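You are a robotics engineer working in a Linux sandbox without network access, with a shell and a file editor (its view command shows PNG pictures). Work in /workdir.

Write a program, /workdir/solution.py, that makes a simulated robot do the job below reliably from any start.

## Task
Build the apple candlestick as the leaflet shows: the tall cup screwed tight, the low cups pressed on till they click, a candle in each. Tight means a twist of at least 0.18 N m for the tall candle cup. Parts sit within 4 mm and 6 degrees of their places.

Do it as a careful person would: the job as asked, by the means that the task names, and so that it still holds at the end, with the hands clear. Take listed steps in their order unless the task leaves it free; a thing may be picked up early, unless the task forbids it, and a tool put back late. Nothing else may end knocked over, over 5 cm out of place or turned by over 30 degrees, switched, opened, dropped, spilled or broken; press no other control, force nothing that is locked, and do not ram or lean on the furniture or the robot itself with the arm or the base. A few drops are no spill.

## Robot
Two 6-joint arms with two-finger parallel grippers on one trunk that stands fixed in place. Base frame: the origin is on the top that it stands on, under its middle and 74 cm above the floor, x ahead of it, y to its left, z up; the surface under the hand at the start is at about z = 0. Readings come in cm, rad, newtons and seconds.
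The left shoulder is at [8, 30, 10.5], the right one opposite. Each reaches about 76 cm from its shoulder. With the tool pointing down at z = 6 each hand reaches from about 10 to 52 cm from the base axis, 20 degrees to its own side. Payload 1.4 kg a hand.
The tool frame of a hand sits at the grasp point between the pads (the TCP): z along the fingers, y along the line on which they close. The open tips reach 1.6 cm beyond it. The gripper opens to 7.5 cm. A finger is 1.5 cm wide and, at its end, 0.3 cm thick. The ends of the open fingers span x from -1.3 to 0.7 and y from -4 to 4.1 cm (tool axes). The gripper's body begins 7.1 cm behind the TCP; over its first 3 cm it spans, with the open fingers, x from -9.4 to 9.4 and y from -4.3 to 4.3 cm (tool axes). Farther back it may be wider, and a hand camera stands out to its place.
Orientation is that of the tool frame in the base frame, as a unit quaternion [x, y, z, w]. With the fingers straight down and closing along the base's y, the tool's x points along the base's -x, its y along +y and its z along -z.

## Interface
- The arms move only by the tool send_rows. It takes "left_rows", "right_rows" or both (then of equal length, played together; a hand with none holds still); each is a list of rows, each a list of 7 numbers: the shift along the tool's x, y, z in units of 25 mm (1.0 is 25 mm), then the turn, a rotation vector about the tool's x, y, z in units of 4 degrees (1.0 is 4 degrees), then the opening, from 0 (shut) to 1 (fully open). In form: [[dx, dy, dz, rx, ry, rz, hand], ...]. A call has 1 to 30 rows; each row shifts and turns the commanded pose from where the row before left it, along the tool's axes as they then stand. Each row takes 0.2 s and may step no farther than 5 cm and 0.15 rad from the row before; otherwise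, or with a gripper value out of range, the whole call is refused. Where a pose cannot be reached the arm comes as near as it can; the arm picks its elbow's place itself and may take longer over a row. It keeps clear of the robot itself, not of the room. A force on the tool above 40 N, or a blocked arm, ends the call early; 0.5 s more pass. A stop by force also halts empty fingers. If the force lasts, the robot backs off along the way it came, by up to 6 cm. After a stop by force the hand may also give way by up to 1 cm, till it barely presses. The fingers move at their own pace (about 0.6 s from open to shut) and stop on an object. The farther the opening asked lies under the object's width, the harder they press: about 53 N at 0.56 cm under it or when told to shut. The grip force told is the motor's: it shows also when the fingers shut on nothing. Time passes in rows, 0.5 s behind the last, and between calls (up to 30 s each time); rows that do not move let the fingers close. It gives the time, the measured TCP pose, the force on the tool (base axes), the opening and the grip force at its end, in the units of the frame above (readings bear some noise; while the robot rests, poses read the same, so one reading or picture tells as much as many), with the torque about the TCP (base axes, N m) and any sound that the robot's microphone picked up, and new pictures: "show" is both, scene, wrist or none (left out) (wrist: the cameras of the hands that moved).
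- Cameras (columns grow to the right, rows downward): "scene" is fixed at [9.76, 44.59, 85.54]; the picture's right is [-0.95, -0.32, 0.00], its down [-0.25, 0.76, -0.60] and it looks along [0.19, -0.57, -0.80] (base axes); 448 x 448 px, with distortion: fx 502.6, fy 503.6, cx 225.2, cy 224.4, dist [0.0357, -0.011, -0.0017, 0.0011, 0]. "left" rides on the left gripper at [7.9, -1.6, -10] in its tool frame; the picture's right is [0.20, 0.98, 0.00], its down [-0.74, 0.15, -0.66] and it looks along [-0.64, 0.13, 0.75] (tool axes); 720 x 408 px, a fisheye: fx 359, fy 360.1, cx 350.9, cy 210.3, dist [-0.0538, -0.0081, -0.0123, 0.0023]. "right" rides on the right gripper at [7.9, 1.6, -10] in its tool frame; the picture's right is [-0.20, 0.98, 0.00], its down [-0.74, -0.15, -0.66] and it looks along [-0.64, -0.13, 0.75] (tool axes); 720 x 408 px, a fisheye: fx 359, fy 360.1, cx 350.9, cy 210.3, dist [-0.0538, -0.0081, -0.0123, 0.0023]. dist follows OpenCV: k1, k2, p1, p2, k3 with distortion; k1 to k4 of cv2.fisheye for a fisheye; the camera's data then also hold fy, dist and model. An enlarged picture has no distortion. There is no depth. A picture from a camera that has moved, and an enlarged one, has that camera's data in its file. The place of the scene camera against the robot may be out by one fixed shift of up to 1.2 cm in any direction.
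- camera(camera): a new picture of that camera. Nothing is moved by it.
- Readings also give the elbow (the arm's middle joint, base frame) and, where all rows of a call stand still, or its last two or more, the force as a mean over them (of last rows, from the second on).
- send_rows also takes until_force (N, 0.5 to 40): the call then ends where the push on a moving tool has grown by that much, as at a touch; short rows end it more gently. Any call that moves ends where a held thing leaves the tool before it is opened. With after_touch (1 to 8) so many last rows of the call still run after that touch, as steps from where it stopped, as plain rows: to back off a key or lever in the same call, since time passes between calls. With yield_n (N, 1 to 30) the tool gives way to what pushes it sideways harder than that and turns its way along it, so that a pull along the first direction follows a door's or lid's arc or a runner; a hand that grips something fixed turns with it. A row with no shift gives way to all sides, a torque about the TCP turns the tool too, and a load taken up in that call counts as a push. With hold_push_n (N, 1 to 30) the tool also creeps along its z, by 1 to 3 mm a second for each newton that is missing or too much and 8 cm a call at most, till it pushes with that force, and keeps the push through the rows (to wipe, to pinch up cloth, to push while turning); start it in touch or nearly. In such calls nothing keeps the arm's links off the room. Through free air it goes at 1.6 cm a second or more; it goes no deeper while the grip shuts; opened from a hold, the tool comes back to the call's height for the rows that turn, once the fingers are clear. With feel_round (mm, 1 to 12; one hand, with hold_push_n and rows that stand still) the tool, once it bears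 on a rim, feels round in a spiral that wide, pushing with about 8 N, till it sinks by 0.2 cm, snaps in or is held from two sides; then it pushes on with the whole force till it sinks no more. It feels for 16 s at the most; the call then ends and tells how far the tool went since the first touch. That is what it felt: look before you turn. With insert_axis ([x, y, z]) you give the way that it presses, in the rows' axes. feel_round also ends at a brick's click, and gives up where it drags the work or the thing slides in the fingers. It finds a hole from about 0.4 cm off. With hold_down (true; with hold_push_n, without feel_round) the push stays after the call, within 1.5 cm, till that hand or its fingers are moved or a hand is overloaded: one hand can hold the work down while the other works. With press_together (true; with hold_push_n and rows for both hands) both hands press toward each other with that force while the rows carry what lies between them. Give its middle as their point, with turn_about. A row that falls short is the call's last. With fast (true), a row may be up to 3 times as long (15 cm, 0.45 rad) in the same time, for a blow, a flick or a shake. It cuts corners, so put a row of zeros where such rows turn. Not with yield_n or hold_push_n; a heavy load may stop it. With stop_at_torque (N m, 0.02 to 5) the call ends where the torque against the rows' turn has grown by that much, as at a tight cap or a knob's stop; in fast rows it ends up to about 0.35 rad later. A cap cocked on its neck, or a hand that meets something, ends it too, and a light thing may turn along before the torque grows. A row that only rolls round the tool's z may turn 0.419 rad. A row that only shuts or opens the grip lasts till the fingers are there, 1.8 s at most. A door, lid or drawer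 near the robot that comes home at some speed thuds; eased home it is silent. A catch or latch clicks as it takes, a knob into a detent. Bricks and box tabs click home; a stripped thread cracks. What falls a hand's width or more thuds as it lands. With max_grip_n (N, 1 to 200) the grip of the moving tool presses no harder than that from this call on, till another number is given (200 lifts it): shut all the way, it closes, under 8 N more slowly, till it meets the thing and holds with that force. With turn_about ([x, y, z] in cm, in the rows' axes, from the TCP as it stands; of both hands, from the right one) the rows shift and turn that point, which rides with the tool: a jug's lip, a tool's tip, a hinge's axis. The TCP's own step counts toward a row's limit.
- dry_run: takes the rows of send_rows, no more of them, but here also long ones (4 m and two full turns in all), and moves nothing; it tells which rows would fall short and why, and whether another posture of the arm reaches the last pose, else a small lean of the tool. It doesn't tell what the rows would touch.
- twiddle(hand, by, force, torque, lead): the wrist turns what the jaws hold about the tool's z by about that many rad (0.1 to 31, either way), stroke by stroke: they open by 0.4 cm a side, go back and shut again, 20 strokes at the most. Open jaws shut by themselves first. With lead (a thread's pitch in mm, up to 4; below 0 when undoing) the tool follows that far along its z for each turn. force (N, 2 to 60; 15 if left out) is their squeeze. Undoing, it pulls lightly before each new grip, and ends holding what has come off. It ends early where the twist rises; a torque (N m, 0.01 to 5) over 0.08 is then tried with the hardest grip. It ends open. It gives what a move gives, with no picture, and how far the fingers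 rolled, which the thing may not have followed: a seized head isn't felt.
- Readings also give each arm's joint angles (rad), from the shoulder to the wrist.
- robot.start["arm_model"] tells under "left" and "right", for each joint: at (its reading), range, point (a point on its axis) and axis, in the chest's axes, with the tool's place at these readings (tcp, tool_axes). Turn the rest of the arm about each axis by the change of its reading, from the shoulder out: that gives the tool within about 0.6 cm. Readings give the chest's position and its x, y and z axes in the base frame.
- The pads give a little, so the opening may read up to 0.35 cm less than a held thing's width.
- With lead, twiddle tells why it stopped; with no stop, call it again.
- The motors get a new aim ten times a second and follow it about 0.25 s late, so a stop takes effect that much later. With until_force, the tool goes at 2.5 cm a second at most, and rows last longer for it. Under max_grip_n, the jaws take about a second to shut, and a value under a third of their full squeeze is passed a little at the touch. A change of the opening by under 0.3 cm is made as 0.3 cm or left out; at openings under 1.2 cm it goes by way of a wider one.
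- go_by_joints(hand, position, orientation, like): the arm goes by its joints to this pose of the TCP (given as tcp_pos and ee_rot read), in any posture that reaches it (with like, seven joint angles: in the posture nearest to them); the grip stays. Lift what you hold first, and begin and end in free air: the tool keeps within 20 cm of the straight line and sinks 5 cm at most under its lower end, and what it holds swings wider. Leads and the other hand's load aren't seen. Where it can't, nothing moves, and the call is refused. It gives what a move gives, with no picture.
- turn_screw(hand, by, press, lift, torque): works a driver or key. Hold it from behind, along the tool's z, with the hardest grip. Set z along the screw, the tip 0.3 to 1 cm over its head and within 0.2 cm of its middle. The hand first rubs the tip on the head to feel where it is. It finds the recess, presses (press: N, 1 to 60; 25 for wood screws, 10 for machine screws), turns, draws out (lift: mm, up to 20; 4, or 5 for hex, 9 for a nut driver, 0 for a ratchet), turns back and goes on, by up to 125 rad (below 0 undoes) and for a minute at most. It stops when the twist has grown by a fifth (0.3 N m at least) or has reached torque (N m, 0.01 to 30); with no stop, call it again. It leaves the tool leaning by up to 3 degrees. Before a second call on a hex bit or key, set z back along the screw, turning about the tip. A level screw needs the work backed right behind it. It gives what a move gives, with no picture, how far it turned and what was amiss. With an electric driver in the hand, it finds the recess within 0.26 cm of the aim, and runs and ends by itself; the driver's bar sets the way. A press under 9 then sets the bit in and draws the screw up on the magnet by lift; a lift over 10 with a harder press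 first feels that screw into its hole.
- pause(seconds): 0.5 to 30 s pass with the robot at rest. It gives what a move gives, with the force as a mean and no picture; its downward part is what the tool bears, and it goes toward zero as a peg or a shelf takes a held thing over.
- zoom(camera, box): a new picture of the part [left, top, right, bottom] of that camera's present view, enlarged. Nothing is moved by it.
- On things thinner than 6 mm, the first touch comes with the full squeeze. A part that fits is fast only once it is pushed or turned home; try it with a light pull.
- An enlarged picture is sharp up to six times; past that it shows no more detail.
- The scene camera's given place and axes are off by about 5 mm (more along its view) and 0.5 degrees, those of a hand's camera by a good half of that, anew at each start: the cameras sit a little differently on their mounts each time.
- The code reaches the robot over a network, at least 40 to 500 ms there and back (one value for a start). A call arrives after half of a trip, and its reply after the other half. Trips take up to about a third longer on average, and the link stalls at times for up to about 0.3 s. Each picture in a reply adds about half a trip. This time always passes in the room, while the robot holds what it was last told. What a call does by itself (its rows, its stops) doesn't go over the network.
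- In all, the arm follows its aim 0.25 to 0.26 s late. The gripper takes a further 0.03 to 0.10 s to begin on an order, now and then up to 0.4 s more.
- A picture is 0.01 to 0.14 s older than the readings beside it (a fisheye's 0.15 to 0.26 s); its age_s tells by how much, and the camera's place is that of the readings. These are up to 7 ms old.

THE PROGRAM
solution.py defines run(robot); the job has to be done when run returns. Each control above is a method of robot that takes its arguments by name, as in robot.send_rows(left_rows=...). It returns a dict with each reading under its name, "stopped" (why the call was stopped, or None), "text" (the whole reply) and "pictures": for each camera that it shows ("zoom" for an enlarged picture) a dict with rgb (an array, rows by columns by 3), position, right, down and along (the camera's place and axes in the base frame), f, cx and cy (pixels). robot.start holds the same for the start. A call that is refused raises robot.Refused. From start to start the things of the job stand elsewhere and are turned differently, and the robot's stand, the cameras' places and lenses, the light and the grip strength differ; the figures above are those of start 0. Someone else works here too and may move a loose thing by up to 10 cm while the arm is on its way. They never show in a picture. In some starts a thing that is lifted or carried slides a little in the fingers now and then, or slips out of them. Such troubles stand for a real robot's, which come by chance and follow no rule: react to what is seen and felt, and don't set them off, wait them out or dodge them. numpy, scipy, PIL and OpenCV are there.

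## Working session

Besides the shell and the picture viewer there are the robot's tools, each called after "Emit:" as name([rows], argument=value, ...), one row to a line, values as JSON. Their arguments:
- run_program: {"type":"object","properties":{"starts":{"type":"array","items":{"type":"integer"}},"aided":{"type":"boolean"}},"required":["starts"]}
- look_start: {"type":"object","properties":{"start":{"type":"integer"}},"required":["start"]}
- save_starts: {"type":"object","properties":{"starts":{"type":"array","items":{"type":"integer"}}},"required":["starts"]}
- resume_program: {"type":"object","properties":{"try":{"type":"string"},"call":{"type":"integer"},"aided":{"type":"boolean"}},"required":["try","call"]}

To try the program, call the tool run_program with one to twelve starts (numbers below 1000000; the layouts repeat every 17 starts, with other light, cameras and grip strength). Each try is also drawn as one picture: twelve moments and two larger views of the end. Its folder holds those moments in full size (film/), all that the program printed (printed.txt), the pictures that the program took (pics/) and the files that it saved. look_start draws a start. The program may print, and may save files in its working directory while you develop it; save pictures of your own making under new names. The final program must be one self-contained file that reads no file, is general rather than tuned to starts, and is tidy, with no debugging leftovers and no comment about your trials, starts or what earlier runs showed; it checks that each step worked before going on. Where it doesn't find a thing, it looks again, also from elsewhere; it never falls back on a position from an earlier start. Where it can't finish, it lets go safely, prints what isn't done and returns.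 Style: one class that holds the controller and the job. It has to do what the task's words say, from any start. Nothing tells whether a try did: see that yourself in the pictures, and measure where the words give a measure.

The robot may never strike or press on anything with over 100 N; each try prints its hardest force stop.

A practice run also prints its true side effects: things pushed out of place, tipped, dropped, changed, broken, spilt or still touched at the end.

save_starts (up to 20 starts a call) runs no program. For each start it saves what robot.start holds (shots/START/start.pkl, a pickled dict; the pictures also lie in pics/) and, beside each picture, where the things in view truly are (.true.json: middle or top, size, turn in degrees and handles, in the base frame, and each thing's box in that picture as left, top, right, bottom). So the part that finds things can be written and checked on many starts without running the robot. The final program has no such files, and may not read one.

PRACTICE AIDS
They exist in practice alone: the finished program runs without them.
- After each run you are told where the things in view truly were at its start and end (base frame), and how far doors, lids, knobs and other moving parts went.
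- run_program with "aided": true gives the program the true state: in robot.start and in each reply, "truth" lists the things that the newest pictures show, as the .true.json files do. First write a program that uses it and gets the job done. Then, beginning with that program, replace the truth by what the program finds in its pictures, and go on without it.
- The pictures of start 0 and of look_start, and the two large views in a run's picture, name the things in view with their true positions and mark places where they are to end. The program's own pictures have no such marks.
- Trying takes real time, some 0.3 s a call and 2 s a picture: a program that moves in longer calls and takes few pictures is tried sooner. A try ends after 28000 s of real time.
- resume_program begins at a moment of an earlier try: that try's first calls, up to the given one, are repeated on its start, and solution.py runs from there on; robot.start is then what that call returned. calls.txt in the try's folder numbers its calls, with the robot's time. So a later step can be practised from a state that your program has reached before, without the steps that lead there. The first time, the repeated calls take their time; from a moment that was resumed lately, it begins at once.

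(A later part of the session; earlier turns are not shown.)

```bash
cd /workdir; cat src/75_joining.py
```

```text
    # ------------------------------------------------------------ joining parts

    def tool_over(self, joint, height, offset=np.zeros(3), turn=0.0):
        """The tool's pose when the held part is that high over its seat, and shifted and turned by so much."""
        return joint.base.pose @ pose(at=height * Z + offset) @ joint.seat @ pose(spin(Z, turn)) @ inv(joint.arm.grip)

    def misfit(self, joint):
        """The held part's pose as seen from its seat."""
        return inv(joint.base.pose @ joint.seat) @ joint.part.pose

    def height(self, joint):
        return self.misfit(joint)[2, 3]

    def underlay(self, part, base):
        """What a part is measured against: its base, with the short bar where the tall cup hides the post."""
        return combined([base] + self.of_kind("short bar")) if part.kind == "tall cup" else base

    def compare(self, joint, spread, views=None):
        """Measures the held part against its base, and updates both the grip and the base's pose."""
        arm, part = joint.arm, joint.part
        views = [self.close_view(arm, part.pose[:3, 3], 5.5)] + (views or [self.close_view(self.other(arm), joint.mouth, 7)])
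        spreads = spread * np.array([[1, 1, 1, 0.25, 0.25, 0.25], [1, 1, 1, 0.02, 0.02, 0.15]])
        held, below = self.track(views, [part, self.underlay(part, joint.base)], spreads,
                                 slack=[0.03] + [0.3] * (len(views) - 1))
        if below.score < 0.2 and not part.base:
            self.lose(joint.base if joint.base.kind == "holder" else self.foot)
        if min(held.score, below.score) < 0.2:
            raise Setback(f"the {part.kind} and its place can't be made out")
        self.relocate(joint.base, below.pose)
        part.pose, arm.grip = held.pose, inv(arm.tool) @ held.pose
        self.note("seen", self.misfit(joint)[:3, 3] - joint.entry * Z, rotvec(self.misfit(joint)) / DEG)

    def present(self, arm, place, hold):
        """Brings the held part over its base, and the other hand to watch. Gives the joint that is to be made."""
        part, base = arm.held, place.base
        turn = heading((inv(place.pose) @ hold.tool @ arm.grip)[:3, 0])
        turn -= wrap(turn, np.pi) * ("bar" in part.kind)
        joint = Record(arm=arm, part=part, base=base, hold=hold, seat=place.seat @ pose(spin(Z, turn)),
                       entry=place.entry, mouth=place.pose[:3, 3] + place.entry * Z)
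        if not part.base:
            self.travel(arm, inverse(arm.side, self.tool_over(joint, place.rise)))
            arm.sag = (self.height(joint) - place.rise) * Z
        joint.swept = moved(part.shape.solids, place.pose)
        for turn in np.linspace(0, -hold.stroke, 1 + 6 * place.threaded):
            joint.swept += self.arm_solids(arm, inverse(arm.side, self.tool_over(joint, 0, turn=turn)), hold.opening)
        views = self.views_of(self.other(arm), joint.mouth + np.outer([0.1, 1.2], Z), 7, 2, 15 * DEG, [base, part],
                              joint.swept, across=self.camera_pose(arm)[:3, 3] - joint.mouth)
        self.compare(joint, 0.5, views)
        part.base = base
        return joint

    def line_up(self, joint):
        for _ in range(3):
            self.settle(joint.arm, self.tool_over(joint, joint.entry + 0.4), 0.12, joint.arm.grip[:3, 3])
            self.compare(joint, 0.1)
            if norm(self.misfit(joint)[:2, 3]) < 0.14:
                break
        for depth in (0.2, 0.5):
            if self.height(joint) > joint.entry - 0.1:
                self.glide(joint.arm, self.tool_over(joint, joint.entry - depth), pace=0.1)
                self.note("touch", self.misfit(joint)[:3, 3] - joint.entry * Z, joint.arm.force)

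    def bear_down(self, joint, force, stir=0.0, wag=0.0):
        """Pushes the part towards its seat, stirring it in small circles and wagging it about its axis."""
        phase = np.linspace(0, 4 * np.pi, 17 if stir else 3)[1:]
        swell = np.minimum(1.5 * np.sin(phase / 4), 1)
        offsets = stir * swell[:, None] * (spin(Z, phase) @ X)
        tools = self.tool_over(joint, self.height(joint), offsets, wag * swell * np.sin(1.5 * phase))
        self.push(joint.arm, tools, joint.part.pose[:3, 3], force)
        self.note("bear", force, stir, self.misfit(joint)[:3, 3] - joint.entry * Z, rotvec(self.misfit(joint)) / DEG, joint.arm.force)

    def slide_home(self, joint):
        """Works a part that slides freely down onto its seat. Tells whether it got there."""
        efforts = [(2, 0), (3, 0.12), (4, 0.22), (6, 0.15), (5, 0.3)]
        stalls = 0
        while self.height(joint) > 0.25 and stalls < len(efforts):
            before = self.height(joint)
            if stalls == 0 and before < joint.entry - 1.6:
                self.glide(joint.arm, self.tool_over(joint, max(before - 3, 0)), pace=0.2)
                self.note("slid", self.misfit(joint)[:3, 3], joint.arm.force)
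            else:
                self.bear_down(joint, *efforts[stalls], wag=stalls * DEG * ("bar" in joint.part.kind))
            stalls = 0 if before - self.height(joint) > 0.2 else stalls + 1
        self.bear_down(joint, 0)
        return self.height(joint) < 0.4

    def catch(self, joint, depth):
        """Stirs a cup under a light push till it has sunk that far onto its pin. Tells whether it did."""
        for effort in (2, 0), (2.5, 0.12), (3, 0.22), (3, 0.3):
            self.bear_down(joint, *effort)
            if self.height(joint) < joint.entry - depth - 0.1:
                break
        self.compare(joint, 0.15)
        caught = self.height(joint) < joint.entry - depth and norm(self.misfit(joint)[:2, 3]) < 0.4
        if caught:
            self.park(self.other(joint.arm))
        return caught

    def press_home(self, joint):
        """Presses a cup onto its peg, harder and harder. Tells whether it clicked."""
        for force in range(5, 36, 3) if self.catch(joint, 0.35) else []:
            self.bear_down(joint, force)
            if self.clicked() or norm(self.misfit(joint)[:2, 3]) > 0.7:
                break
        self.bear_down(joint, 0)
        return self.clicked()

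    def clicked(self):
        return "snap" in self.heard or "click" in self.heard

    def twist(self, joint):
        """The torque with which the held part resists being turned clockwise."""
        arm = joint.arm
        read_at = forward(arm.side, arm.motors)[:3, 3]
        loads = np.r_[arm.force / 100, arm.torque] @ jacobian(arm.side, arm.motors, read_at)
        return np.linalg.solve(jacobian(arm.side, arm.q, joint.part.pose[:3, 3]).T, loads)[5]

    def swing(self, joint, angle, force, twist=0.0):
        """Takes the hand round the joint's axis to that clockwise angle, while it pushes down and twists."""
        turns = np.linspace(joint.angle, angle, int(abs(angle - joint.angle) / (4 * DEG)) + 2)[1:]
        self.push(joint.arm, self.tool_over(joint, joint.level, turn=-turns), joint.part.pose[:3, 3], force, twist, rest=3)
        joint.angle = angle

    def go_back_for_stroke(self, joint):
        """Opens the hand, swings it back and takes the cup again by sight, well within the fingers."""
        arm, part = joint.arm, joint.part
        self.swing(joint, joint.angle, 0)
        arm.held = None
        self.set_opening(arm, joint.hold.width + 1.4)
        self.take_command(arm)
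        self.swing(joint, 0, 0)
        part.pose = shifted(joint.base.pose @ joint.seat, joint.level * Z)
        view = self.close_view(arm, middle_of(part), part.shape.radius + 2)
        seen, = self.track([view], [part], [[0.2, 0.2, 0.1, 0.01, 0.01, 0.01]], slack=0.01, coarsest=0.12)
        if seen.score < 0.25:
            raise Setback("the tall cup isn't between the fingers")
        self.relocate(joint.base, shifted(joint.base.pose, (middle_of(seen) - middle_of(part)) * [1, 1, 0]))
        tool = inv(arm.grip)
        ahead = unit(tool[:3, 2] * [1, 1, 0])
        arm.grip = inv(shifted(tool, np.clip(-0.1 - tool[:3, 3] @ ahead, 0, 0.4) * ahead))
        self.note("grip", inv(arm.grip)[:3, 3] @ ahead)
        self.swing(joint, 0, 0)
        self.set_opening(arm, 0)
        arm.held = part
        self.check_hold(arm)

    def screw_home(self, joint):
        """Turns the cup down its thread, stroke by stroke. Tells whether it got tight.

        Near the seat the hand pushes so firmly that the foot withstands more than the twist that is asked for.
        The cup is tight when the other hand sees the candlestick turn along all the same.
        """
        if not self.catch(joint, 0.4):
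            return False
        joint.angle, joint.level = 0.0, self.height(joint)
        watcher, whole, was_down = self.other(joint.arm), combined(self.built()), joint.level < 0.15
        if not self.views_of(watcher, middle_of(whole)[None], 15, 1, 30 * DEG, self.parts,
                             joint.swept + moved(joint.swept, pose(at=-5 * Z))):
            raise Setback("the candlestick can't be watched")
        self.note("yaws", self.yaws())
        headings, total = [], 0
        while joint.level > -0.15:
            if joint.angle > joint.hold.stroke - DEG:
                self.go_back_for_stroke(joint)
            near = joint.level < 0.13 or bool(headings) or joint.angle > 0 and self.twist(joint) > TIGHT
            step = min((6 if near else 20) * DEG, joint.hold.stroke - joint.angle)
            joint.level -= PITCH * step / (2 * np.pi)
            total += step
            self.swing(joint, joint.angle + step, 10 if near else 4, TIGHT * near)
            if near:
                view = self.close_view(watcher, middle_of(whole), 15)
                whole, = self.track([view], [whole], [[0.3, 0.3, 0.2, 0.01, 0.01, 0.08]], slack=0.01, coarsest=0.25, guesses=0)
                headings.append(heading((inv(joint.base.pose) @ whole.pose)[:3, 0]))
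            self.note("turn", round(total / DEG), round(joint.angle / DEG), self.twist(joint), joint.level, self.misfit(joint)[:3, 3], joint.arm.force, *[h / DEG for h in headings[-1:]], self.yaws() if near else "")
            if near and max(headings[-8:]) - headings[-1] > 2.5 * DEG:
                break
        self.swing(joint, joint.angle, 0)
        if joint.level <= -0.15 and not was_down:
            raise Setback("the tall cup didn't get tight")
        return True

    def join(self, arm, place, hold):
        """Fits the held part to its base and lets go of it, unless it didn't even get onto it."""
        joint, part = self.present(arm, place, hold), arm.held
        bring_home = {"tall cup": self.screw_home, "low cup": self.press_home}.get(part.kind, self.slide_home)
        self.heard, part.felt_home = "", False
        with suppress(Setback):
            for attempt in range(3):
                if attempt or self.height(joint) > joint.entry - 0.35:
                    self.line_up(joint)
                part.felt_home = bring_home(joint)
                if part.felt_home:
                    break
        self.lead(arm, [arm.motors], np.zeros(6))
        self.check_hold(arm)
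        if arm.held and self.height(joint) > joint.entry - 0.35:
            self.glide(arm, self.tool_over(joint, place.rise))
            part.base = None
            raise Setback(f"the {part.kind} didn't get onto its place")
        self.let_go(arm, hold)
        if part.felt_home:
            part.pose = self.seated(part)

    def confirm(self, part):
        """Looks where the part is on its way to its seat, and tells whether it is right down."""
        seat, middle = inv(part.base.pose) @ self.seated(part), middle_of(part)
        near = self.nearest_arm(middle - self.foot.pose[:3, 3])
        for arm in (near, self.other(near)):
            self.park(self.other(arm))
            views = self.views_of(arm, middle[None], 8 if part.felt_home else 14, 2, 15 * DEG, [part, self.foot])
            for height in np.arange(0, part.place.entry + part.place.drop, 1.2):
                part.pose = part.base.pose @ shifted(seat, height * Z)
                seen, below = self.track(views, [part, self.underlay(part, part.base)],
                                         [[0.4, 0.4, 0.6, 0.06, 0.06, 0.1], [0.3, 0.3, 0.3, 0.02, 0.02, 0.1]])
                misfit = inv(below.pose @ seat) @ seen.pose
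                self.note("confirm", part.kind, seen.score, below.score, misfit[:3, 3], rotvec(misfit) / DEG)
                if seen.score > 0.28 and norm(misfit[:2, 3]) < 0.8:
                    down = misfit[2, 3] < 0.35 and angle_between(misfit[:3, 2], Z) < 6 * DEG
                    part.pose = part.base.pose @ seat @ pose(spin(Z, heading(misfit[:3, 0]))) if down else seen.pose
                    return down
            part.pose = part.base.pose @ seat
        self.lose(part if below.score > 0.2 else self.foot)
```

```bash
cd /workdir; cat src/70_handling.py src/62_looking.py
```

```text
    # ------------------------------------------------------------ handling

    def settle(self, arm, tool, tolerance, point=np.zeros(3)):
        """Glides to a pose and tries a few times to get a point of the tool within the tolerance."""
        for _ in range(4):
            self.glide(arm, tool, pace=0.25)
            miss = (apply(arm.tool, [point]) - apply(tool, [point]))[0]
            arm.sag = np.clip(arm.sag + miss * [0.3, 0.3, 0.7], -0.8, 0.3)
            self.note("  settle", miss)
            if norm(miss * [1, 1, 0.5]) < tolerance:
                break

    def grasp(self, arm, part, hold):
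        """Takes hold of the part, correcting the grasp by sight on the way in."""
        self.park(self.other(arm))
        grip = inv(hold.tool) @ part.pose
        self.set_opening(arm, hold.opening)
        self.travel(arm, inverse(arm.side, shifted(hold.tool, hold.way)))
        turns = {"bead": [0.02] * 3, "bar": [0.01, 0.01, 0.1], "cup": [0.05] * 3, "candle": [0.02] * 3}[part.kind.split()[-1]]
        for share, spread in ((0.45, 0.6), (0, 0.25)):
            view = self.close_view(arm, middle_of(part), part.shape.radius + 2)
            seen, = self.track([view], [part], [[spread, spread, 0.3 * spread] + turns], slack=0.01, coarsest=0.4 * spread)
            if seen.score > 0.3:
                part.pose = seen.pose
            elif share:
                self.lose(part)
            self.settle(arm, shifted(part.pose @ inv(grip), share * hold.way), 0.18 + 0.4 * share)
        self.set_opening(arm, 0)
        self.note("gripped", arm.width, hold.width)
        if abs(arm.width - hold.width + 0.1) > 0.4:
            self.let_go(arm, hold)
            raise Setback(f"the fingers missed the {part.kind}")
        arm.held, arm.grip = part, inv(arm.tool) @ part.pose

    def check_hold(self, arm):
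        """Notices if the fingers have shut on nothing. A part that was over its base may have fallen onto that."""
        self.play(arm, [], rest=4)
        if arm.held and arm.width < 0.7:
            part, arm.held = arm.held, None
            if part.base:
                raise Setback(f"the {part.kind} slipped out over its place")
            part.pose = shifted(part.pose, (2 - middle_of(part)[2]) * Z)
            self.lose(part)

    def check_grip(self, arm):
        """Sees how the held part sits in the fingers."""
        self.check_hold(arm)
        part = arm.held
        view = self.close_view(arm, middle_of(part), part.shape.radius + 1.5)
        for spread, least in ((0.3, 0.3), (0.9, 0.4)):
            seen, = self.track([view], [part], [[spread] * 3 + [0.4 * spread] * 3], slack=0.01, coarsest=0.5 * spread)
            if seen.score > least and seen.counts.sum() > 30:
                part.pose, arm.grip = seen.pose, inv(arm.tool) @ seen.pose
                break

    def let_go(self, arm, hold=None):
        """Opens the hand and backs it off the way that the hold tells, or else upward."""
        hold = hold or Record(tool=arm.tool, way=3 * Z, opening=arm.width + 1.3)
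        arm.held = None
        self.set_opening(arm, hold.opening)
        self.glide(arm, arm.tool @ pose(at=hold.way @ hold.tool[:3, :3]), rest=0)

    def hold_at(self, arm, place):
        """How the hand puts its part at the place, given how it really holds it."""
        grasp = Record(tools=inv(arm.grip)[None], widths=np.array([arm.width + 0.1]), dislikes=np.zeros(1))
        costs, ways = self.holds(arm, arm.held, place, grasp)
        return costs[0], ways.get(0)


    def set_down(self, arm, place, hold):
        """Puts the held part on the board or the table. It may roll there, so it counts as lost."""
        part = arm.held
        self.travel(arm, inverse(arm.side, shifted(hold.tool, place.rise * Z)))
        self.settle(arm, shifted(hold.tool, 0.7 * Z), 0.3)
        self.glide(arm, shifted(hold.tool, -0.2 * Z), pace=0.1)
        self.note("set down", (arm.tool - hold.tool)[:3, 3], arm.force)
        part.last_pose, part.pose = part.pose, None
        self.let_go(arm, hold)
    # ------------------------------------------------------------ close looks

    def relocate(self, part, frame):
        """Gives the part a new pose; what it bears goes along."""
        for each in self.borne_by(part):
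            self.relocate(each, frame @ inv(part.pose) @ each.pose)
        part.pose = frame

    def views_of(self, arm, targets, radius, count, elevation, ignore=(), extra=(), across=None):
        """Close views of the target points from different sides; the last one looks across a direction if given."""
        self.set_opening(arm, 0)
        centre, sides, stops = targets.mean(0), [] if across is None else [across], []

        def dislike(directions, distances):
            alike = sum(abs(unit(directions * [1, 1, 0.3]) @ unit(side * [1, 1, 0.3])) ** 2 for side in sides[1 - count:])
            return 2 * alike + 2 * abs(np.arcsin(directions[:, 2]) - elevation) + abs(distances - 14 - radius) / 15

        for _ in range(count):
            q = self.viewpoint(arm, targets, dislike, ignore, extra)
            if q is not None:
                stops.insert(0, q)
                sides.append((forward(arm.side, q) @ arm.mount)[:3, 3] - centre)
        views = []
        for q in stops:
            self.travel(arm, q)
            views.append(self.close_view(arm, centre, radius))
        return views

    def nearest_arm(self, point):
        return self.arms[int(point[1] < 0)]

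    def lose(self, part):
        part.last_pose, part.pose, part.base, part.done = part.pose, None, None, False
        raise Setback(f"the {part.kind} isn't where it was")

    def lost_parts(self):
        return [part for part in self.parts if part.pose is None and part.last_pose is not None]

    def inspect(self, part):
        """Looks closely at how a loose part lies."""
        middle = middle_of(part)
        near = self.nearest_arm(middle)
        for arm in (near, self.other(near)):
            self.park(self.other(arm))
            if views := self.views_of(arm, middle + ring(0.8, 0.5, 3), part.shape.radius + 1.5, 2, 45 * DEG, [part]):
                found = self.best_fit(variants(part, [part.kind]), views, [part])
                self.note("inspect", part.kind, found.scores, middle_of(found) - middle, "tilt", angle_between(found.pose[:3, 2], Z) / DEG); self.draw(views, [found])
                if found.score < 0.35:
                    self.lose(part)
                part.pose = found.pose
                return

    def track(self, views, parts, spreads, slack=0.2, coarsest=0.16, guesses=7):
        """Copies of the parts, fitted to the views from their known poses and from some poses near by."""
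        screens, tries = self.solids_of([each for part in parts for each in (part, *part.members)]), []
        for first, scatter in [(coarsest, 0), (coarsest / 2, 0)] + [(coarsest / 2, 0.6)] * guesses:
            copies = [copy_of(part, part.pose) for part in parts]
            result = fit(views, copies, spreads, [first, *np.geomspace(first, 0.02, 5)], screens, slack,
                         self.random.normal(0, scatter, 6 * len(parts)))
            tries.append((copies, result))
        copies, result = max(tries, key=lambda each: sum(part.score for part in each[0]) - 0.004 * each[1].surprise)
        self.note("track", *[(p.kind, p.score, p.scores, p.counts.astype(int), middle_of(p) - middle_of(o), rotvec(p.pose @ inv(o.pose)) / DEG) for p, o in zip(copies, parts)]); self.draw(result.views, copies, screens)
        return copies

    def seated(self, part):
        """The part's pose if it were right on its seat, turned about its axis as it is."""
        seat = part.base.pose @ shifted(part.place.seat, -part.place.drop * Z)
        return seat @ pose(spin(Z, heading((inv(seat) @ part.pose)[:3, 0])))

    def align(self, views, turns):
        """Finds how the candlestick stands, trying it turned by each angle, and how each bar is turned on its post."""
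        for part in self.built()[1:]:
            self.relocate(part, self.seated(part))
        whole = combined(self.built())
        found = self.best_fit([copy_of(whole, whole.pose @ pose(spin(Z, turn))) for turn in turns], views, whole.members)
        self.note("align", found.scores, (found.pose - whole.pose)[:3, 3], rotvec(inv(whole.pose) @ found.pose) / DEG)
        if found.score < 0.2:
            self.lose(self.foot)
        self.relocate(self.foot, found.pose)
        for bar in self.of_kind("long bar", "short bar"):
            if bar.done:
                seen, = self.track(views, [bar], [[0.1, 0.1, 0.1, 0.005, 0.005, 0.1]], coarsest=0.25)
                self.relocate(bar, self.seated(seen if seen.score > 0.25 else bar))
        self.note("  aligned"); self.draw(views, [combined(self.built())])
```

```bash
cd /workdir; cat src/40_motion.py src/60_planning.py src/65_grasping.py
```

```text
class Setback(Exception):
    """A step didn't work out; it may be tried again."""


class Impasse(Exception):
    """The job can't be finished."""


class CandlestickBuilder:
    """The controller of both arms, and the job."""

    def __init__(self, robot):
        self.robot = robot
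        self.random = np.random.default_rng(0)
        self.arms = [Record(name=name, side=side, mount=CAMERA_MOUNT[name], lens=robot.start["pictures"][name],
                            errors=ERROR_MEAN, opening=1.0, command=None, sag=np.zeros(3), held=None, grip=None)
                     for name, side in SIDE.items()]
        self.parts = [make_part(kind, None) for kind in KIT]
        self.board, self.foot = self.parts[:2]
        self.level = None
        self.furniture = list(STAND)
        self.landmarks = np.zeros((0, 3))
        self.heard = ""
        self.setbacks = 0
        self.read(robot.start)

    # ------------------------------------------------------------ readings and motion

    def read(self, reply):
        for arm in self.arms:
            turn = Rotation.from_quat(reply[arm.name + "_ee_rot"]).as_matrix()
            arm.motors = inverse(arm.side, pose(turn, reply[arm.name + "_tcp_pos"]))
            arm.width = reply[arm.name + "_gripper_width"]
            arm.force = np.array(reply[arm.name + "_contact_force"])
            arm.torque = np.array(reply[arm.name + "_torque"])
            self.update_arm(arm)
        return reply

    def update_arm(self, arm):
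        arm.q = arm.motors + joint_error(arm.side, arm.motors, arm.errors)
        arm.tool = forward(arm.side, arm.q)
        if arm.held:
            arm.held.pose = arm.tool @ arm.grip

    def other(self, arm):
        return self.arms[arm is self.arms[0]]

    def motors_for(self, arm, q):
        """The motors' angles at which the joints truly stand at q."""
        return q - joint_error(arm.side, q - arm.errors[:6], arm.errors)

    def mirrored(self, arm, q):
        """A posture of the right arm, for either arm."""
        return q * np.where([1, 0, 0, 0, 1, 1], -arm.side, 1)

    def take_command(self, arm):
        """Makes the commanded pose known again, by commanding the pose at which the hand is."""
        arm.command, arm.strain = arm.motors, np.zeros(6)
        tool = forward(arm.side, arm.motors)
        with suppress(self.robot.Refused):
            self.read(self.robot.go_by_joints(hand=arm.name, position=tool[:3, 3].tolist(),
                                              orientation=Rotation.from_matrix(tool[:3, :3]).as_quat().tolist()))

    def play(self, arm, commands, rest=1, **options):
        """Sends one row for each set of motor angles, and some rows of rest."""
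        if arm.command is None:
            self.take_command(arm)
        commands = np.clip(np.reshape(commands, (-1, 6)), JOINT_LOW + 0.01, JOINT_HIGH - 0.01)
        commands = np.vstack([arm.command, commands])
        commands = np.vstack([commands] + [commands[-1]] * rest)
        while True:
            tools = forward(arm.side, commands)
            steps = inv(tools[:-1]) @ tools[1:]
            long = np.flatnonzero((norm(steps[:, :3, 3], axis=1) > 4.9) | (norm(rotvec(steps), axis=1) > 0.148))
            if not len(long):
                break
            commands = np.insert(commands, long + 1, (commands[long] + commands[long + 1]) / 2, axis=0)
        rows = np.c_[steps[:, :3, 3] / 2.5, rotvec(steps) / (4 * DEG), np.full(len(steps), arm.opening)]
        for chunk in np.array_split(rows, -(-len(rows) // 30)):
            reply = self.read(self.robot.send_rows(**{arm.name + "_rows": chunk.tolist()}, **options))
            self.heard += reply["text"]
            if reply["stopped"] or "out of reach" in reply["text"]:
                arm.command = None
                if reply["stopped"] or norm((forward(arm.side, arm.motors) - tools[-1])[:3, 3]) > 1.2:
                    raise Setback(f"the {arm.name} arm stopped short: {reply['stopped'] or 'out of reach'}")
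                return
        arm.command = commands[-1]

    def follow(self, arm, path, pace=1.0, rest=1):
        """Leads the joints from where they are through the given true angles, allowing for friction."""
        path = np.vstack([arm.motors, self.motors_for(arm, np.reshape(path, (-1, 6)))])
        lengths = norm(np.diff(path, axis=0) * [1.7, 1.7, 1.5, 1, 1, 1], axis=1)
        lengths = np.maximum(lengths, abs(np.diff(path, axis=0)).sum(1) * 0.9)
        marks = np.r_[0, np.cumsum(lengths + 1e-9)]
        count = int(marks[-1] / (0.11 * pace)) + 3
        speed = np.minimum(np.minimum(np.arange(count) + 1, count - np.arange(count)), 3)
        along = np.r_[0, np.cumsum(speed)] / speed.sum() * marks[-1]
        motors = np.stack([np.interp(along, marks, column) for column in path.T], 1)
        self.lead(arm, motors[1:], np.zeros(6), rest)

    def lead(self, arm, motors, strain, rest=1):
        """Commands the motors ahead of the given angles by their friction, and by a strain that makes the hand push."""
        if arm.command is None:
            self.take_command(arm)
        rise = int(abs(strain - arm.strain).sum() / 0.05) + 1
        motors = np.vstack([[arm.motors] * rise, motors])
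        ahead, commands = arm.command - arm.strain - arm.motors, []
        for k, (before, after) in enumerate(zip(motors, motors[1:])):
            most = np.maximum(FRICTION_LAG, abs(ahead) - 0.01)
            ahead = np.clip(ahead + 3 * (after - before), -most, most)
            commands.append(after + ahead + strain + (arm.strain - strain) * max(1 - (k + 1) / rise, 0))
        arm.strain = strain
        self.play(arm, commands, rest)

    def push(self, arm, tools, point, force, twist=0.0, rest=1):
        """Leads the tool through the poses, one a row, while it pushes down at a point and twists clockwise."""
        q = inverse(arm.side, tools)
        if not self.reachable(arm, q, -0.015).all():
            raise Setback(f"the {arm.name} arm can't push there")
        loads = -np.r_[force / 100 * Z, twist * Z] @ jacobian(arm.side, q[-1], point)
        self.lead(arm, self.motors_for(arm, q), loads / STIFFNESS, rest)

    def set_opening(self, arm, width, **options):
        opening = float(np.clip(width / 7.5, 0, 1))
        if opening != arm.opening:
            arm.opening = opening
            self.play(arm, [], rest=2, **options)

    # ------------------------------------------------------------ pictures

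    def arm_solids(self, arm, q, width, camera=True):
        frames = link_frames(arm.side, q)
        solids = [moved([solid], frames[link])[0] for link, solid in ARM_SOLIDS]
        for sign in (1, -1):
            solids += moved(FINGER_SOLIDS, frames[6] @ pose(np.diag([1, sign, 1]), sign * width / 2 * Y))
        return solids + (moved(CAMERA_SOLIDS, frames[6] @ arm.mount) if camera else [])

    def robot_bodies(self, postures):
        """Both arms as solids, as they stood when a picture was taken."""
        return [solid for arm, (motors, width, looking) in zip(self.arms, postures) for solid in
                self.arm_solids(arm, motors + joint_error(arm.side, motors, arm.errors), width, not looking)]

    def camera_pose(self, arm):
        return arm.tool @ camera_mount(arm.mount, arm.errors)

    def make_view(self, arm, rgb, f, centre, valid):
        postures = [(each.motors, each.width, each is arm) for each in self.arms]
        return Record(arm=arm, rgb=rgb, f=f, centre=np.array(centre, float), valid=valid, motors=arm.motors,
                      pose=self.camera_pose(arm), postures=postures, robot=self.robot_bodies(postures), maps={})

    def wide_view(self, arm):
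        """The hand camera's whole picture, with its distortion taken out."""
        picture = self.robot.camera(camera=arm.name)["pictures"][arm.name]
        lens = np.array([[picture["f"], 0, picture["cx"]], [0, picture["fy"], picture["cy"]], [0, 0, 1]])
        flat = np.array([[400.0, 0, 520], [0, 400, 380], [0, 0, 1]])
        maps = cv2.fisheye.initUndistortRectifyMap(lens, np.array(picture["dist"], float), np.eye(3), flat,
                                                   (1040, 660), cv2.CV_32FC1)
        rgb = cv2.remap(picture["rgb"], *maps, cv2.INTER_CUBIC)
        valid = cv2.remap(np.ones(picture["rgb"].shape[:2], np.uint8), *maps, cv2.INTER_NEAREST)
        valid &= cv2.circle(np.zeros_like(valid), (520, 380), 600, 1, -1)
        return self.make_view(arm, rgb, flat[0, 0], flat[:2, 2], cv2.erode(valid, np.ones((7, 7))))

    def close_view(self, arm, point, radius):
        """An enlarged picture of a ball of that radius round the point."""
        camera, lens = self.camera_pose(arm), arm.lens
        local = (point - camera[:3, 3]) @ camera[:3, :3]
        off_axis = angle_between(local, Z)
        bent = off_axis * (1 + np.dot(lens["dist"], off_axis ** np.array([2, 4, 6, 8])))
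        pixel = unit(local[:2]) * bent * lens["f"] + [lens["cx"], lens["cy"]]
        half = max(lens["f"] * np.arctan(radius / norm(local)), 45)
        if half > 190 or off_axis + half / lens["f"] > 1.0:
            return self.wide_view(arm)
        pixel = np.clip(pixel, half, np.array(lens["rgb"].shape[1::-1]) - half)
        corners = [int(round(value)) for value in np.r_[pixel - half, pixel + half]]
        picture = self.robot.zoom(camera=arm.name, box=corners)["pictures"]["zoom"]
        return self.make_view(arm, picture["rgb"], picture["f"], [picture["cx"], picture["cy"]],
                              np.ones(picture["rgb"].shape[:2], np.uint8))

    # ------------------------------------------------------------ keeping clear

    def obstacles(self, arm, ignore=()):
        """What the arm has to keep clear of; a lost part may still be where it was."""
        other = self.other(arm)
        lost = [solid for part in self.lost_parts() if not any(part is each for each in ignore)
                for solid in moved(part.shape.solids, part.last_pose)]
        return self.furniture + lost + self.arm_solids(other, other.q, other.width) + self.solids_of([arm.held, *ignore])

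    def hand_balls(self, arm, widths, load=None):
        """For each opening, balls round the fingers, the camera and a load, in the tool's frame."""
        finger = FINGER_BALLS + np.outer(widths, [0, 0.5, 0, 0])[:, None]
        fixed = np.c_[apply(arm.mount, CAMERA_BALLS[:, :3]), CAMERA_BALLS[:, 3]]
        fixed = np.tile(fixed if load is None else np.vstack([fixed, load]), (len(finger), 1, 1))
        return np.concatenate([finger, finger * [1, -1, 1, 1], fixed], 1)

    def load_balls(self, part, grip):
        return None if part is None else np.c_[apply(grip, part.shape.skin), np.zeros(len(part.shape.skin))]

    def clearance(self, arm, q, solids, width=None, load=None, far=3.0):
        """For each posture, the least gap (up to `far`) between the arm and the solids or its own upper arm."""
        frames = link_frames(arm.side, np.reshape(q, (-1, 6)))
        hand = self.hand_balls(arm, arm.width if width is None else width, load)
        links = ARM_BALLS[:, 0].astype(int)
        centres = np.concatenate([apply(frames[:, links], ARM_BALLS[:, None, 1:4])[:, :, 0],
                                  apply(frames[:, 6], hand[..., :3])], 1)
        radii = np.r_[ARM_BALLS[:, 4], hand[0, :, 3]]
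        gap = np.full(len(frames), far)
        for group in (radii < 1.6, radii >= 1.6):
            gap = np.minimum(gap, (distance(centres[:, group], solids, far + radii[group].max()) - radii[group]).min(1))
        outer = np.r_[links >= 4, np.ones(hand.shape[1], bool)]
        for link, solid in ARM_SOLIDS[:2]:
            local = apply(inv(frames[:, link]), centres[:, outer])
            gap = np.minimum(gap, (distance(local, [solid], far + 5) - radii[outer]).min(1) - 0.7)
        return gap

    def reachable(self, arm, q, room=0.04):
        return joint_room(q - arm.errors[:6]) > room

    def route(self, arm, goal):
        """A short way through joint space that keeps clear of everything, or None."""
        solids, load = self.obstacles(arm), self.load_balls(arm.held, arm.grip)
        ends, weight = np.array([arm.q, goal]), np.array([35, 35, 30, 18, 15, 10])
        end_gaps = self.clearance(arm, ends, solids, load=load)
        if end_gaps[1] < -0.3:
            return None

        def free(q, want):
            away = norm((q[:, None] - ends) * weight, axis=2)
            need = np.minimum(want, (np.minimum(end_gaps, 0.6) - 0.15 + 0.12 * away).min(1))
            return self.clearance(arm, q, solids, load=load) > need

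        for count, spread, want in ((0, 0, 2.0), (120, 0.3, 2.0), (300, 0.5, 1.3), (500, 0.7, 0.8)):
            share = np.clip(self.random.uniform(-0.3, 1.3, (count, 1)), 0, 1)
            nodes = ends[0] + share * (ends[1] - ends[0])
            nodes += (self.mirrored(arm, PARK) - nodes) * self.random.uniform(0, 1.4 * spread, (count, 1))
            nodes += self.random.normal(0, spread, (count, 6)) * self.random.uniform(0.1, 1, (count, 1))
            nodes = np.vstack([ends, nodes[self.reachable(arm, nodes)]])
            nodes = nodes[free(nodes, want + 0.3)]
            length = norm((nodes[:, None] - nodes) * weight, axis=2) + 1e-3
            checked = set()
            for _ in range(250):
                before = dijkstra(length, indices=1, return_predecessors=True)[1]
                if before[0] < 0:
                    break
                way = [0]
                while way[-1] != 1:
                    way.append(before[way[-1]])
                for a, b in set(zip(way, way[1:])) - checked:
                    if free(np.linspace(nodes[a], nodes[b], int(length[a, b]) + 3), want).all():
                        checked.add((a, b))
                    else:
                        length[a, b] = length[b, a] = 0
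                if checked >= set(zip(way, way[1:])):
                    return nodes[way[1:]]
        return None

    def travel(self, arm, goal, rest=2):
        path = self.route(arm, goal)
        if path is None:
            raise Setback(f"no clear way for the {arm.name} arm")
        arm.sag = np.zeros(3)
        self.follow(arm, path, pace=0.8 if arm.held else 1.0, rest=rest)

    def park(self, arm):
        if abs(arm.q - self.mirrored(arm, PARK)).max() > 0.05:
            self.travel(arm, self.mirrored(arm, PARK), rest=0)

    def park_both(self):
        for arm in sorted(self.arms, key=lambda each: each.tool[0, 3]):
            self.park(arm)

    def line(self, arm, start, end):
        """Postures along the straight way between two tool poses."""
        turn = rotvec(inv(start) @ end)
        share = np.linspace(0, 1, int(norm(end[:3, 3] - start[:3, 3]) / 0.7 + norm(turn) / 0.05) + 2)[1:, None]
        return inverse(arm.side, pose(start[:3, :3] @ rot(share * turn), start[:3, 3] + share * (end - start)[:3, 3]))

    def glide(self, arm, end, pace=0.35, rest=1):
        path = self.line(arm, arm.tool, shifted(end, -arm.sag))
        if not self.reachable(arm, path, -0.015).all():
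            raise Setback(f"the {arm.name} arm can't go straight there")
        self.follow(arm, path, pace, rest)

    def list_lookouts(self, arm):
        """Many postures of the arm, each with its camera's pose, to choose views from."""
        q = self.mirrored(arm, self.random.uniform([-1.0, -1.3, -0.85, -0.5, -1.4, -1.95],
                                                   [2.2, 1.2, 1.3, 1.55, 1.4, 1.95], (300000, 6)))
        q = q[self.reachable(arm, q, 0.06)]
        tools = np.concatenate([forward(arm.side, chunk) for chunk in np.array_split(q, 30)])
        keep = (tools[:, 2, 3] > 4) & (tools[:, 2, 3] < 45) & (tools[:, 0, 3] > 2)
        arm.lookouts = q[keep], tools[keep] @ camera_mount(arm.mount, arm.errors)

    def viewpoint(self, arm, targets, dislike, ignore=(), extra=()):
        """The best clear posture from which the arm's camera sees all target points, or None.

        dislike(directions, distances) rates lines of sight, given from the targets to the camera.
        """
        q, cameras = arm.lookouts
        offset = cameras[:, :3, 3] - targets.mean(0)
        ray = -np.einsum("ni,nij->nj", unit(offset), cameras[:, :3, :3])
        usable = np.flatnonzero((ray[:, 2] > 0.84) & (ray[:, 1] > -0.40) & (ray[:, 1] < 0.05))
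        cost = dislike(unit(offset[usable]), norm(offset[usable], axis=1)) + 0.1 * norm(q[usable] - arm.q, axis=1)
        solids, screens = self.obstacles(arm) + [*extra, *moved(extra, pose(at=-3 * Z))], self.obstacles(arm, ignore)
        load = self.load_balls(arm.held, arm.grip)
        for batch in np.array_split(np.argsort(cost)[:1200], 12):
            if not len(batch):
                break
            for k in batch[self.clearance(arm, q[usable[batch]], solids, load=load) > 2.3]:
                own = self.arm_solids(arm, q[usable[k]], arm.width, camera=False)
                eye = cameras[usable[k], :3, 3]
                if not (hidden(eye, targets, own, 0.5).any() or hidden(eye, targets, screens).any()):
                    return q[usable[k]]
        return None

    # ------------------------------------------------------------ planning grasps

    def holds(self, arm, part, place, grasps):
        """Rates the grasps for the part at a place. Gives their costs, and for each how the hand comes and goes.

        The place tells the part's pose, how far it rises straight up from there, and what it rests on.
        """
        tools = place.pose @ symmetries(part.kind) @ grasps.tools[:, None]
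        kind, turn = np.nonzero(self.reachable(arm, inverse(arm.side, tools)) & (tools[..., 2, 2] < 0.3))
        costs, ways = np.full(len(tools), np.inf), {}
        close = self.furniture[:1] + moved(part.shape.solids, place.pose) + self.solids_of(only=[self.board, *place.bases])
        things = self.furniture[1:] + self.solids_of([part, self.board, *place.bases])
        if len(kind):
            above = self.clearance(arm, inverse(arm.side, tools[kind, turn]), close, grasps.widths[kind] + 1.1, far=0.5)
            kind, turn = kind[above > 0.08], turn[above > 0.08]
        if not len(kind):
            return costs, ways
        tools, widths = tools[kind, turn], grasps.widths[kind]

        def sweep(way, width, shares):
            q = inverse(arm.side, shifted(tools[:, None], way[:, None] * shares[:, None]))
            room = joint_room(q - arm.errors[:6]).min(1)
            q, width = np.nan_to_num(q), np.repeat(width, len(shares))
            gap, own = (self.clearance(arm, q, solids, width, far=2.0).reshape(len(q), -1) for solids in (things, close))
            cost = (0.5 / np.maximum(gap.min(1), 0.01)) ** 2 + 0.1 / np.maximum(room, 0.01)
            return np.where((room > 0.035) & (gap.min(1) > 0.1) & (own.min(1) > 0.05), cost, np.inf), gap, own

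        up, back = np.tile(Z, (len(tools), 1)), -tools[:, :3, 2]
        total = sweep(place.rise * up, widths + 1.1, np.linspace(0, 1, int(place.rise / 2) + 2))[0]
        exits = 5.5 * unit(np.array([up, back, back * [1, 1, 0.3]]))
        rated = [sweep(way, widths + 1.1, np.linspace(0, 1, 4)) for way in exits]
        leaving = np.array([cost + np.maximum(1.5 - np.minimum(gap, own)[:, -1], 0) for cost, gap, own in rated])
        total = total + leaving.min(0) + grasps.dislikes[kind] + place.steep * angle_between(back, Z)
        clear = np.zeros((len(costs), 24), bool)
        clear[kind, turn] = total < np.inf
        strokes = np.cumprod([clear[kind, turn - k] for k in range(1, 13)], axis=0).sum(0) * 15 * DEG
        total = total + place.threaded * 6 / (strokes + 0.1)
        for k in np.argsort(-total):
            if total[k] < np.inf:
                best = leaving[:, k].argmin()
                costs[kind[k]] = total[k]
                ways[kind[k]] = Record(tool=tools[k], way=exits[best, k], width=widths[k], stroke=strokes[k],
                                       opening=min(widths[k] + 0.55 + np.clip(rated[best][1][k].min(), 0.3, 1.6), 7.5))
        return costs, ways

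    def spare_places(self, part):
        """Free places on the board or the table where the part can be set down for a new grasp."""
        cells = GRID[::6, ::6].reshape(-1, 2)
        cells = cells[(cells[:, 0] > 13) & (cells[:, 0] < 42) & (abs(cells[:, 1]) < 42)]
        local = abs(apply(inv(self.board.pose), np.c_[cells, np.zeros(len(cells))]))[:, :2]
        outside = (local - self.board.shape.corners.max(0)[:2]).max(1)
        spots = np.c_[cells, self.level + BOARD_TOP * (outside < 0)]
        things = self.furniture[1:] + self.solids_of([part, self.board])
        room = np.min([distance(spots + height * Z, things, 20.0) for height in (0.7, 2.5, 8, 14)], axis=0)
        usable = (room > part.shape.radius + 1.5) & (abs(outside) > part.shape.radius + 0.5)
        worth = np.where(usable, np.minimum(room, 9) + 0.5 * np.minimum(abs(outside), 6)
                         - 0.2 * norm(cells - [26, 0], axis=1), -np.inf)
        places = []
        for _ in range(4):
            if worth.max() > -np.inf:
                spot = spots[worth.argmax()]
                worth[norm(spots - spot, axis=1) < 13] = -np.inf
                for turn, fall, dislike in resting_turns(part.kind):
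                    offset = [*(turn @ part.shape.middle)[:2], (part.shape.corners @ turn[2]).min() - fall]
                    places.append(make_place(pose(turn, spot - offset), dislike=6 + dislike))
        if part.kind == "candle":
            places += [make_place(holder.pose, holder, 1.8, dislike=6) for holder in self.of_kind("holder")
                       if distance(holder.pose[None, :3, 3] + 3.5 * Z, things)[0] > 1]
        return places

    def plan_move(self, part, goals, lift=3.2):
        """The first move of the cheapest way to one of the goals, by way of spare places if need be.

        The part has to have room to rise by the lift.
        """
        grasps = grasps_for(part.kind)
        holder = next((each for each in self.of_kind("holder") if norm((each.pose - part.pose)[:3, 3]) < 1.5), None)
        places = [make_place(part.pose, holder), *goals]
        places[0].rise = 3.2 if holder else lift
        rated, aim = [], slice(1, 1 + len(goals))
        for enough in (12, np.inf):
            rated += [[self.holds(arm, part, place, grasps) for arm in self.arms] for place in places[len(rated):]]
            costs = np.array([np.concatenate([cost for cost, _ in both]) for both in rated])
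            costs += self.random.uniform(0, 0.5 * self.setbacks, costs.shape[1])
            moves = (costs[:, None] + costs).min(2) + [place.dislike for place in places]
            total, before = dijkstra(np.nan_to_num(moves, posinf=0), indices=0, return_predecessors=True)
            if total[aim].min() < enough:
                way = [1 + total[aim].argmin()]
                while before[way[-1]]:
                    way.append(before[way[-1]])
                side, kind = divmod((costs[0] + costs[way[-1]]).argmin(), len(grasps.tools))
                return Record(part=part, arm=self.arms[side], hold=rated[0][side][1][kind], place=places[way[-1]],
                              lift=places[0].rise, cost=total[aim].min())
            if costs[0].min() == np.inf:
                break
            places += self.spare_places(part)
        return None

    def make_room(self, part):
        """A move that takes away the nearest loose neighbour of a part that can't be got at."""
        middle = middle_of(part)
        loose = [each for each in self.of_kind(*KIT[2:]) if each is not part and each.pose is not None and not each.done]
        for each in sorted(loose, key=lambda each: norm(middle_of(each) - middle))[:4]:
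            places = [place for place in self.spare_places(each) if norm(place.pose[:3, 3] - middle) > 14]
            if places and (move := self.plan_move(each, places)):
                return move
        return None
```

```bash
cd /workdir; cat dev/l.sh; W=170 dev/l.sh 025_start33 "raise|SETB|TEXT|REFUS|regrip|confirm|gripped|plan" | sed -n 1,60p | tail -48
```

```text
#!/bin/bash
# l.sh run pattern [antipattern]
grep -E "${2:-.}" /workdir/runs/$1/log.txt | grep -vE "${3:-^ZZ}" | sed -E 's/^\[([0-9]+) [^]]*\]/\1/; s/ +/ /g; s/\[ /[/g; s/([^0-9])0\.([0-9])/\1.\2/g' | cut -c1-${W:-220}
64 plan red bead left cost 2.27 from [22.29 24.38 3.63] lean 36.00 to [36.37 1.03 3.48] 3.20 5.40
71 gripped 5.24 5.40
111 confirm red bead .53 .75 [.03 .09 .11] [.63 .31 .58]
111 plan long bar left cost 1.57 from [43.23 20.93 2.34] lean 39.00 to [36.2 .94 7.95] 3.20 2.80
121 gripped 2.75 2.80
158 confirm long bar .44 .65 [-.05 -.05 -.07] [.26 .4 -.58]
165 plan yellow bead left cost 1.29 from [22.26 -4.2 3.53] lean 36.00 to [36.49 1.01 9.72] 3.20 5.40
175 gripped 5.21 5.40
214 confirm yellow bead .53 .56 [-.03 -.05 0. ] [.52 .05 -1.22]
214 plan short bar left cost 1.55 from [36.21 21.05 2.47] lean 39.00 to [36.61 .96 14.14] 3.20 2.80
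223 gripped 2.75 2.80
259 confirm short bar .63 .52 [.03 -.03 -.02] [.48 -.32 1.05]
265 plan tall cup right cost 5.81 from [43.04 -26.84 2.78] lean 85.00 to [36.53 1. 15.84] 3.20 2.70
273 gripped 2.44 2.70
346 raise the tall cup isn't between the fingers
357 confirm tall cup .62 .26 [-.7 -.33 .3 ] [.08 -1.38 -9.51]
357 regrip tall cup
369 gripped 2.46 2.70
377 raise the tall cup and its place can't be made out
377 SETBACK the tall cup and its place can't be made out
388 confirm tall cup .64 .34 [-.45 -.47 .58] [.36 -.32 -14.8 ]
388 regrip tall cup
395 gripped 2.44 2.70
403 raise the tall cup and its place can't be made out
403 SETBACK the tall cup and its place can't be made out
414 confirm tall cup .64 .35 [-.51 -.52 .58] [.55 -.45 -15.48]
414 regrip tall cup
421 gripped 2.60 2.70
429 raise the right arm can't go straight there
432 raise the right arm can't go straight there
432 SETBACK the right arm can't go straight there
441 confirm tall cup .09 .07 [.17 .04 .27] [-.88 2.73 1.75]
443 TEXT stopped in row 6 (right hand): the held thing left the tool; the commanded pose is now the measured one
443 raise the right arm stopped short: stopped in row 6 (right hand): the held thing left the tool; the commanded pose is now the measured one
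443 SETBACK the right arm stopped short: stopped in row 6 (right hand): the held thing left the tool; the commanded pose is now the measured one
451 confirm tall cup .07 .07 [.07 -.32 -.7 ] [-.05 -.03 -6.57]
458 confirm tall cup .04 .05 [.16 -.14 .2 ] [-.49 .83 -5.62]
458 raise the foot isn't where it was
458 SETBACK the foot isn't where it was
 raise Impasse(f"a {kind} can't be found")
```

```bash
cd /workdir; W=200 dev/l.sh 025_start33 "." "settle" | awk '$1>=273 && $1<=358' | head -70
```

```text
273 gripped 2.44 2.70
276 track (tall cup .75 [.75] [160] [-.05 -.1 -.01] [.07 1.81 .78])
286 track (tall cup .64 [.56 .7 .69] [160 132 115] [.02 0. 0. ] [-.19 .14 -1.04]) (foot .57 [.71 .55 .53] [85 250 242] [-.46 .06 -.2 ] [-.53 -.26 -1.05])
286 seen [-.07 -.23 .55] [1.94 1.23 -.01]
289 track (tall cup .63 [.58 .69] [157 114] [-.01 .01 0. ] [.17 -.03 .34]) (foot .58 [.73 .51] [114 242] [.02 -.02 0. ] [.01 -.03 .09])
289 seen [0. .09 .49] [1.33 1.27 .28]
290 touch [-.09 .11 -.1 ] [1.2 -.8 -.1]
291 bear 2 0 [-.13 .06 -.74] [.7 .82 .31] [-1.4 -1.2 2.8]
293 track (tall cup .57 [.5 .66] [139 115] [.02 .04 .01] [1.07 -.75 -.18]) (foot .51 [.54 .5 ] [82 193] [-.02 -.02 -.14] [.03 .05 .02])
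293 seen [-.01 .02 -.59] [.26 -.42 .12]
297 yaws (-106.00 -90.00 .00)
298 turn 20 20 .01 .51 [-.01 .1 .46] [-2. -3.6 4.1] 
299 turn 40 40 .03 .50 [.01 -.01 .35] [-1.9 -2.9 3.4] 
300 turn 60 60 .08 .49 [.04 -.06 .37] [-.4 -2.3 3.8] 
301 turn 80 80 .11 .49 [.09 -.07 .34] [.7 -1.1 3.9] 
302 turn 90 90 .12 .48 [1.39 -.14 .94] [5.4 4.3 8.5] 
307 track (tall cup .48 [.48] [160] [.09 -.15 .03] [.36 .07 -.01])
307 grip -.23
311 turn 110 20 .02 .48 [-.14 .32 .15] [.3 -.7 5. ] 
312 turn 130 40 .04 .47 [-.09 .29 .07] [-1. -2.1 4. ] 
313 turn 150 60 .07 .46 [.01 .25 .09] [.3 -.5 3.7] 
314 turn 170 80 .07 .46 [.12 .26 .08] [.5 -.4 2.2] 
315 turn 180 90 .05 .45 [1.46 .19 .74] [4.7 5.2 7.1] 
320 track (tall cup .46 [.46] [151] [-.07 .04 .01] [.35 .15 -0. ])
320 grip -.10
324 turn 200 20 .01 .45 [-.06 .32 .19] [.2 -.3 3.6] 
325 turn 220 40 .04 .44 [-.05 .25 .09] [-.4 -.8 3.2] 
326 turn 240 60 .09 .43 [.02 .21 .12] [0. -1.4 3.1] 
327 turn 260 80 .12 .42 [.13 .23 .07] [0. -.7 2.8] 
328 turn 270 90 .18 .42 [1.37 .07 .66] [2.2 3.2 7.6] 
333 track (tall cup .46 [.46] [147] [-.15 .06 .04] [.34 .18 .02])
333 grip -.10
337 turn 290 20 .05 .41 [-.03 .23 .09] [2.2 1.9 4.5] 
338 turn 310 40 .08 .41 [.01 .25 .01] [.2 -.7 2.6] 
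339 turn 330 60 .11 .40 [.04 .16 0. ] [1.3 -1.9 2.4] 
340 turn 350 80 .09 .39 [.13 .16 -.04] [.3 -1.6 2.1] 
341 turn 360 90 -.06 .39 [1.36 .14 .52] [4.2 4.2 4.5] 
346 track (tall cup .15 [.15] [152] [.26 -.15 .01] [0. -.02 0. ])
346 raise the tall cup isn't between the fingers
357 track (tall cup .62 [.6 .64] [187 168] [.48 -.96 .51] [.32 -.37 1.59]) (foot .26 [.25 .26] [242 288] [.27 -.35 .19] [-.96 -.02 11.1 ])
357 confirm tall cup .62 .26 [-.7 -.33 .3 ] [.08 -1.38 -9.51]
357 regrip tall cup
```

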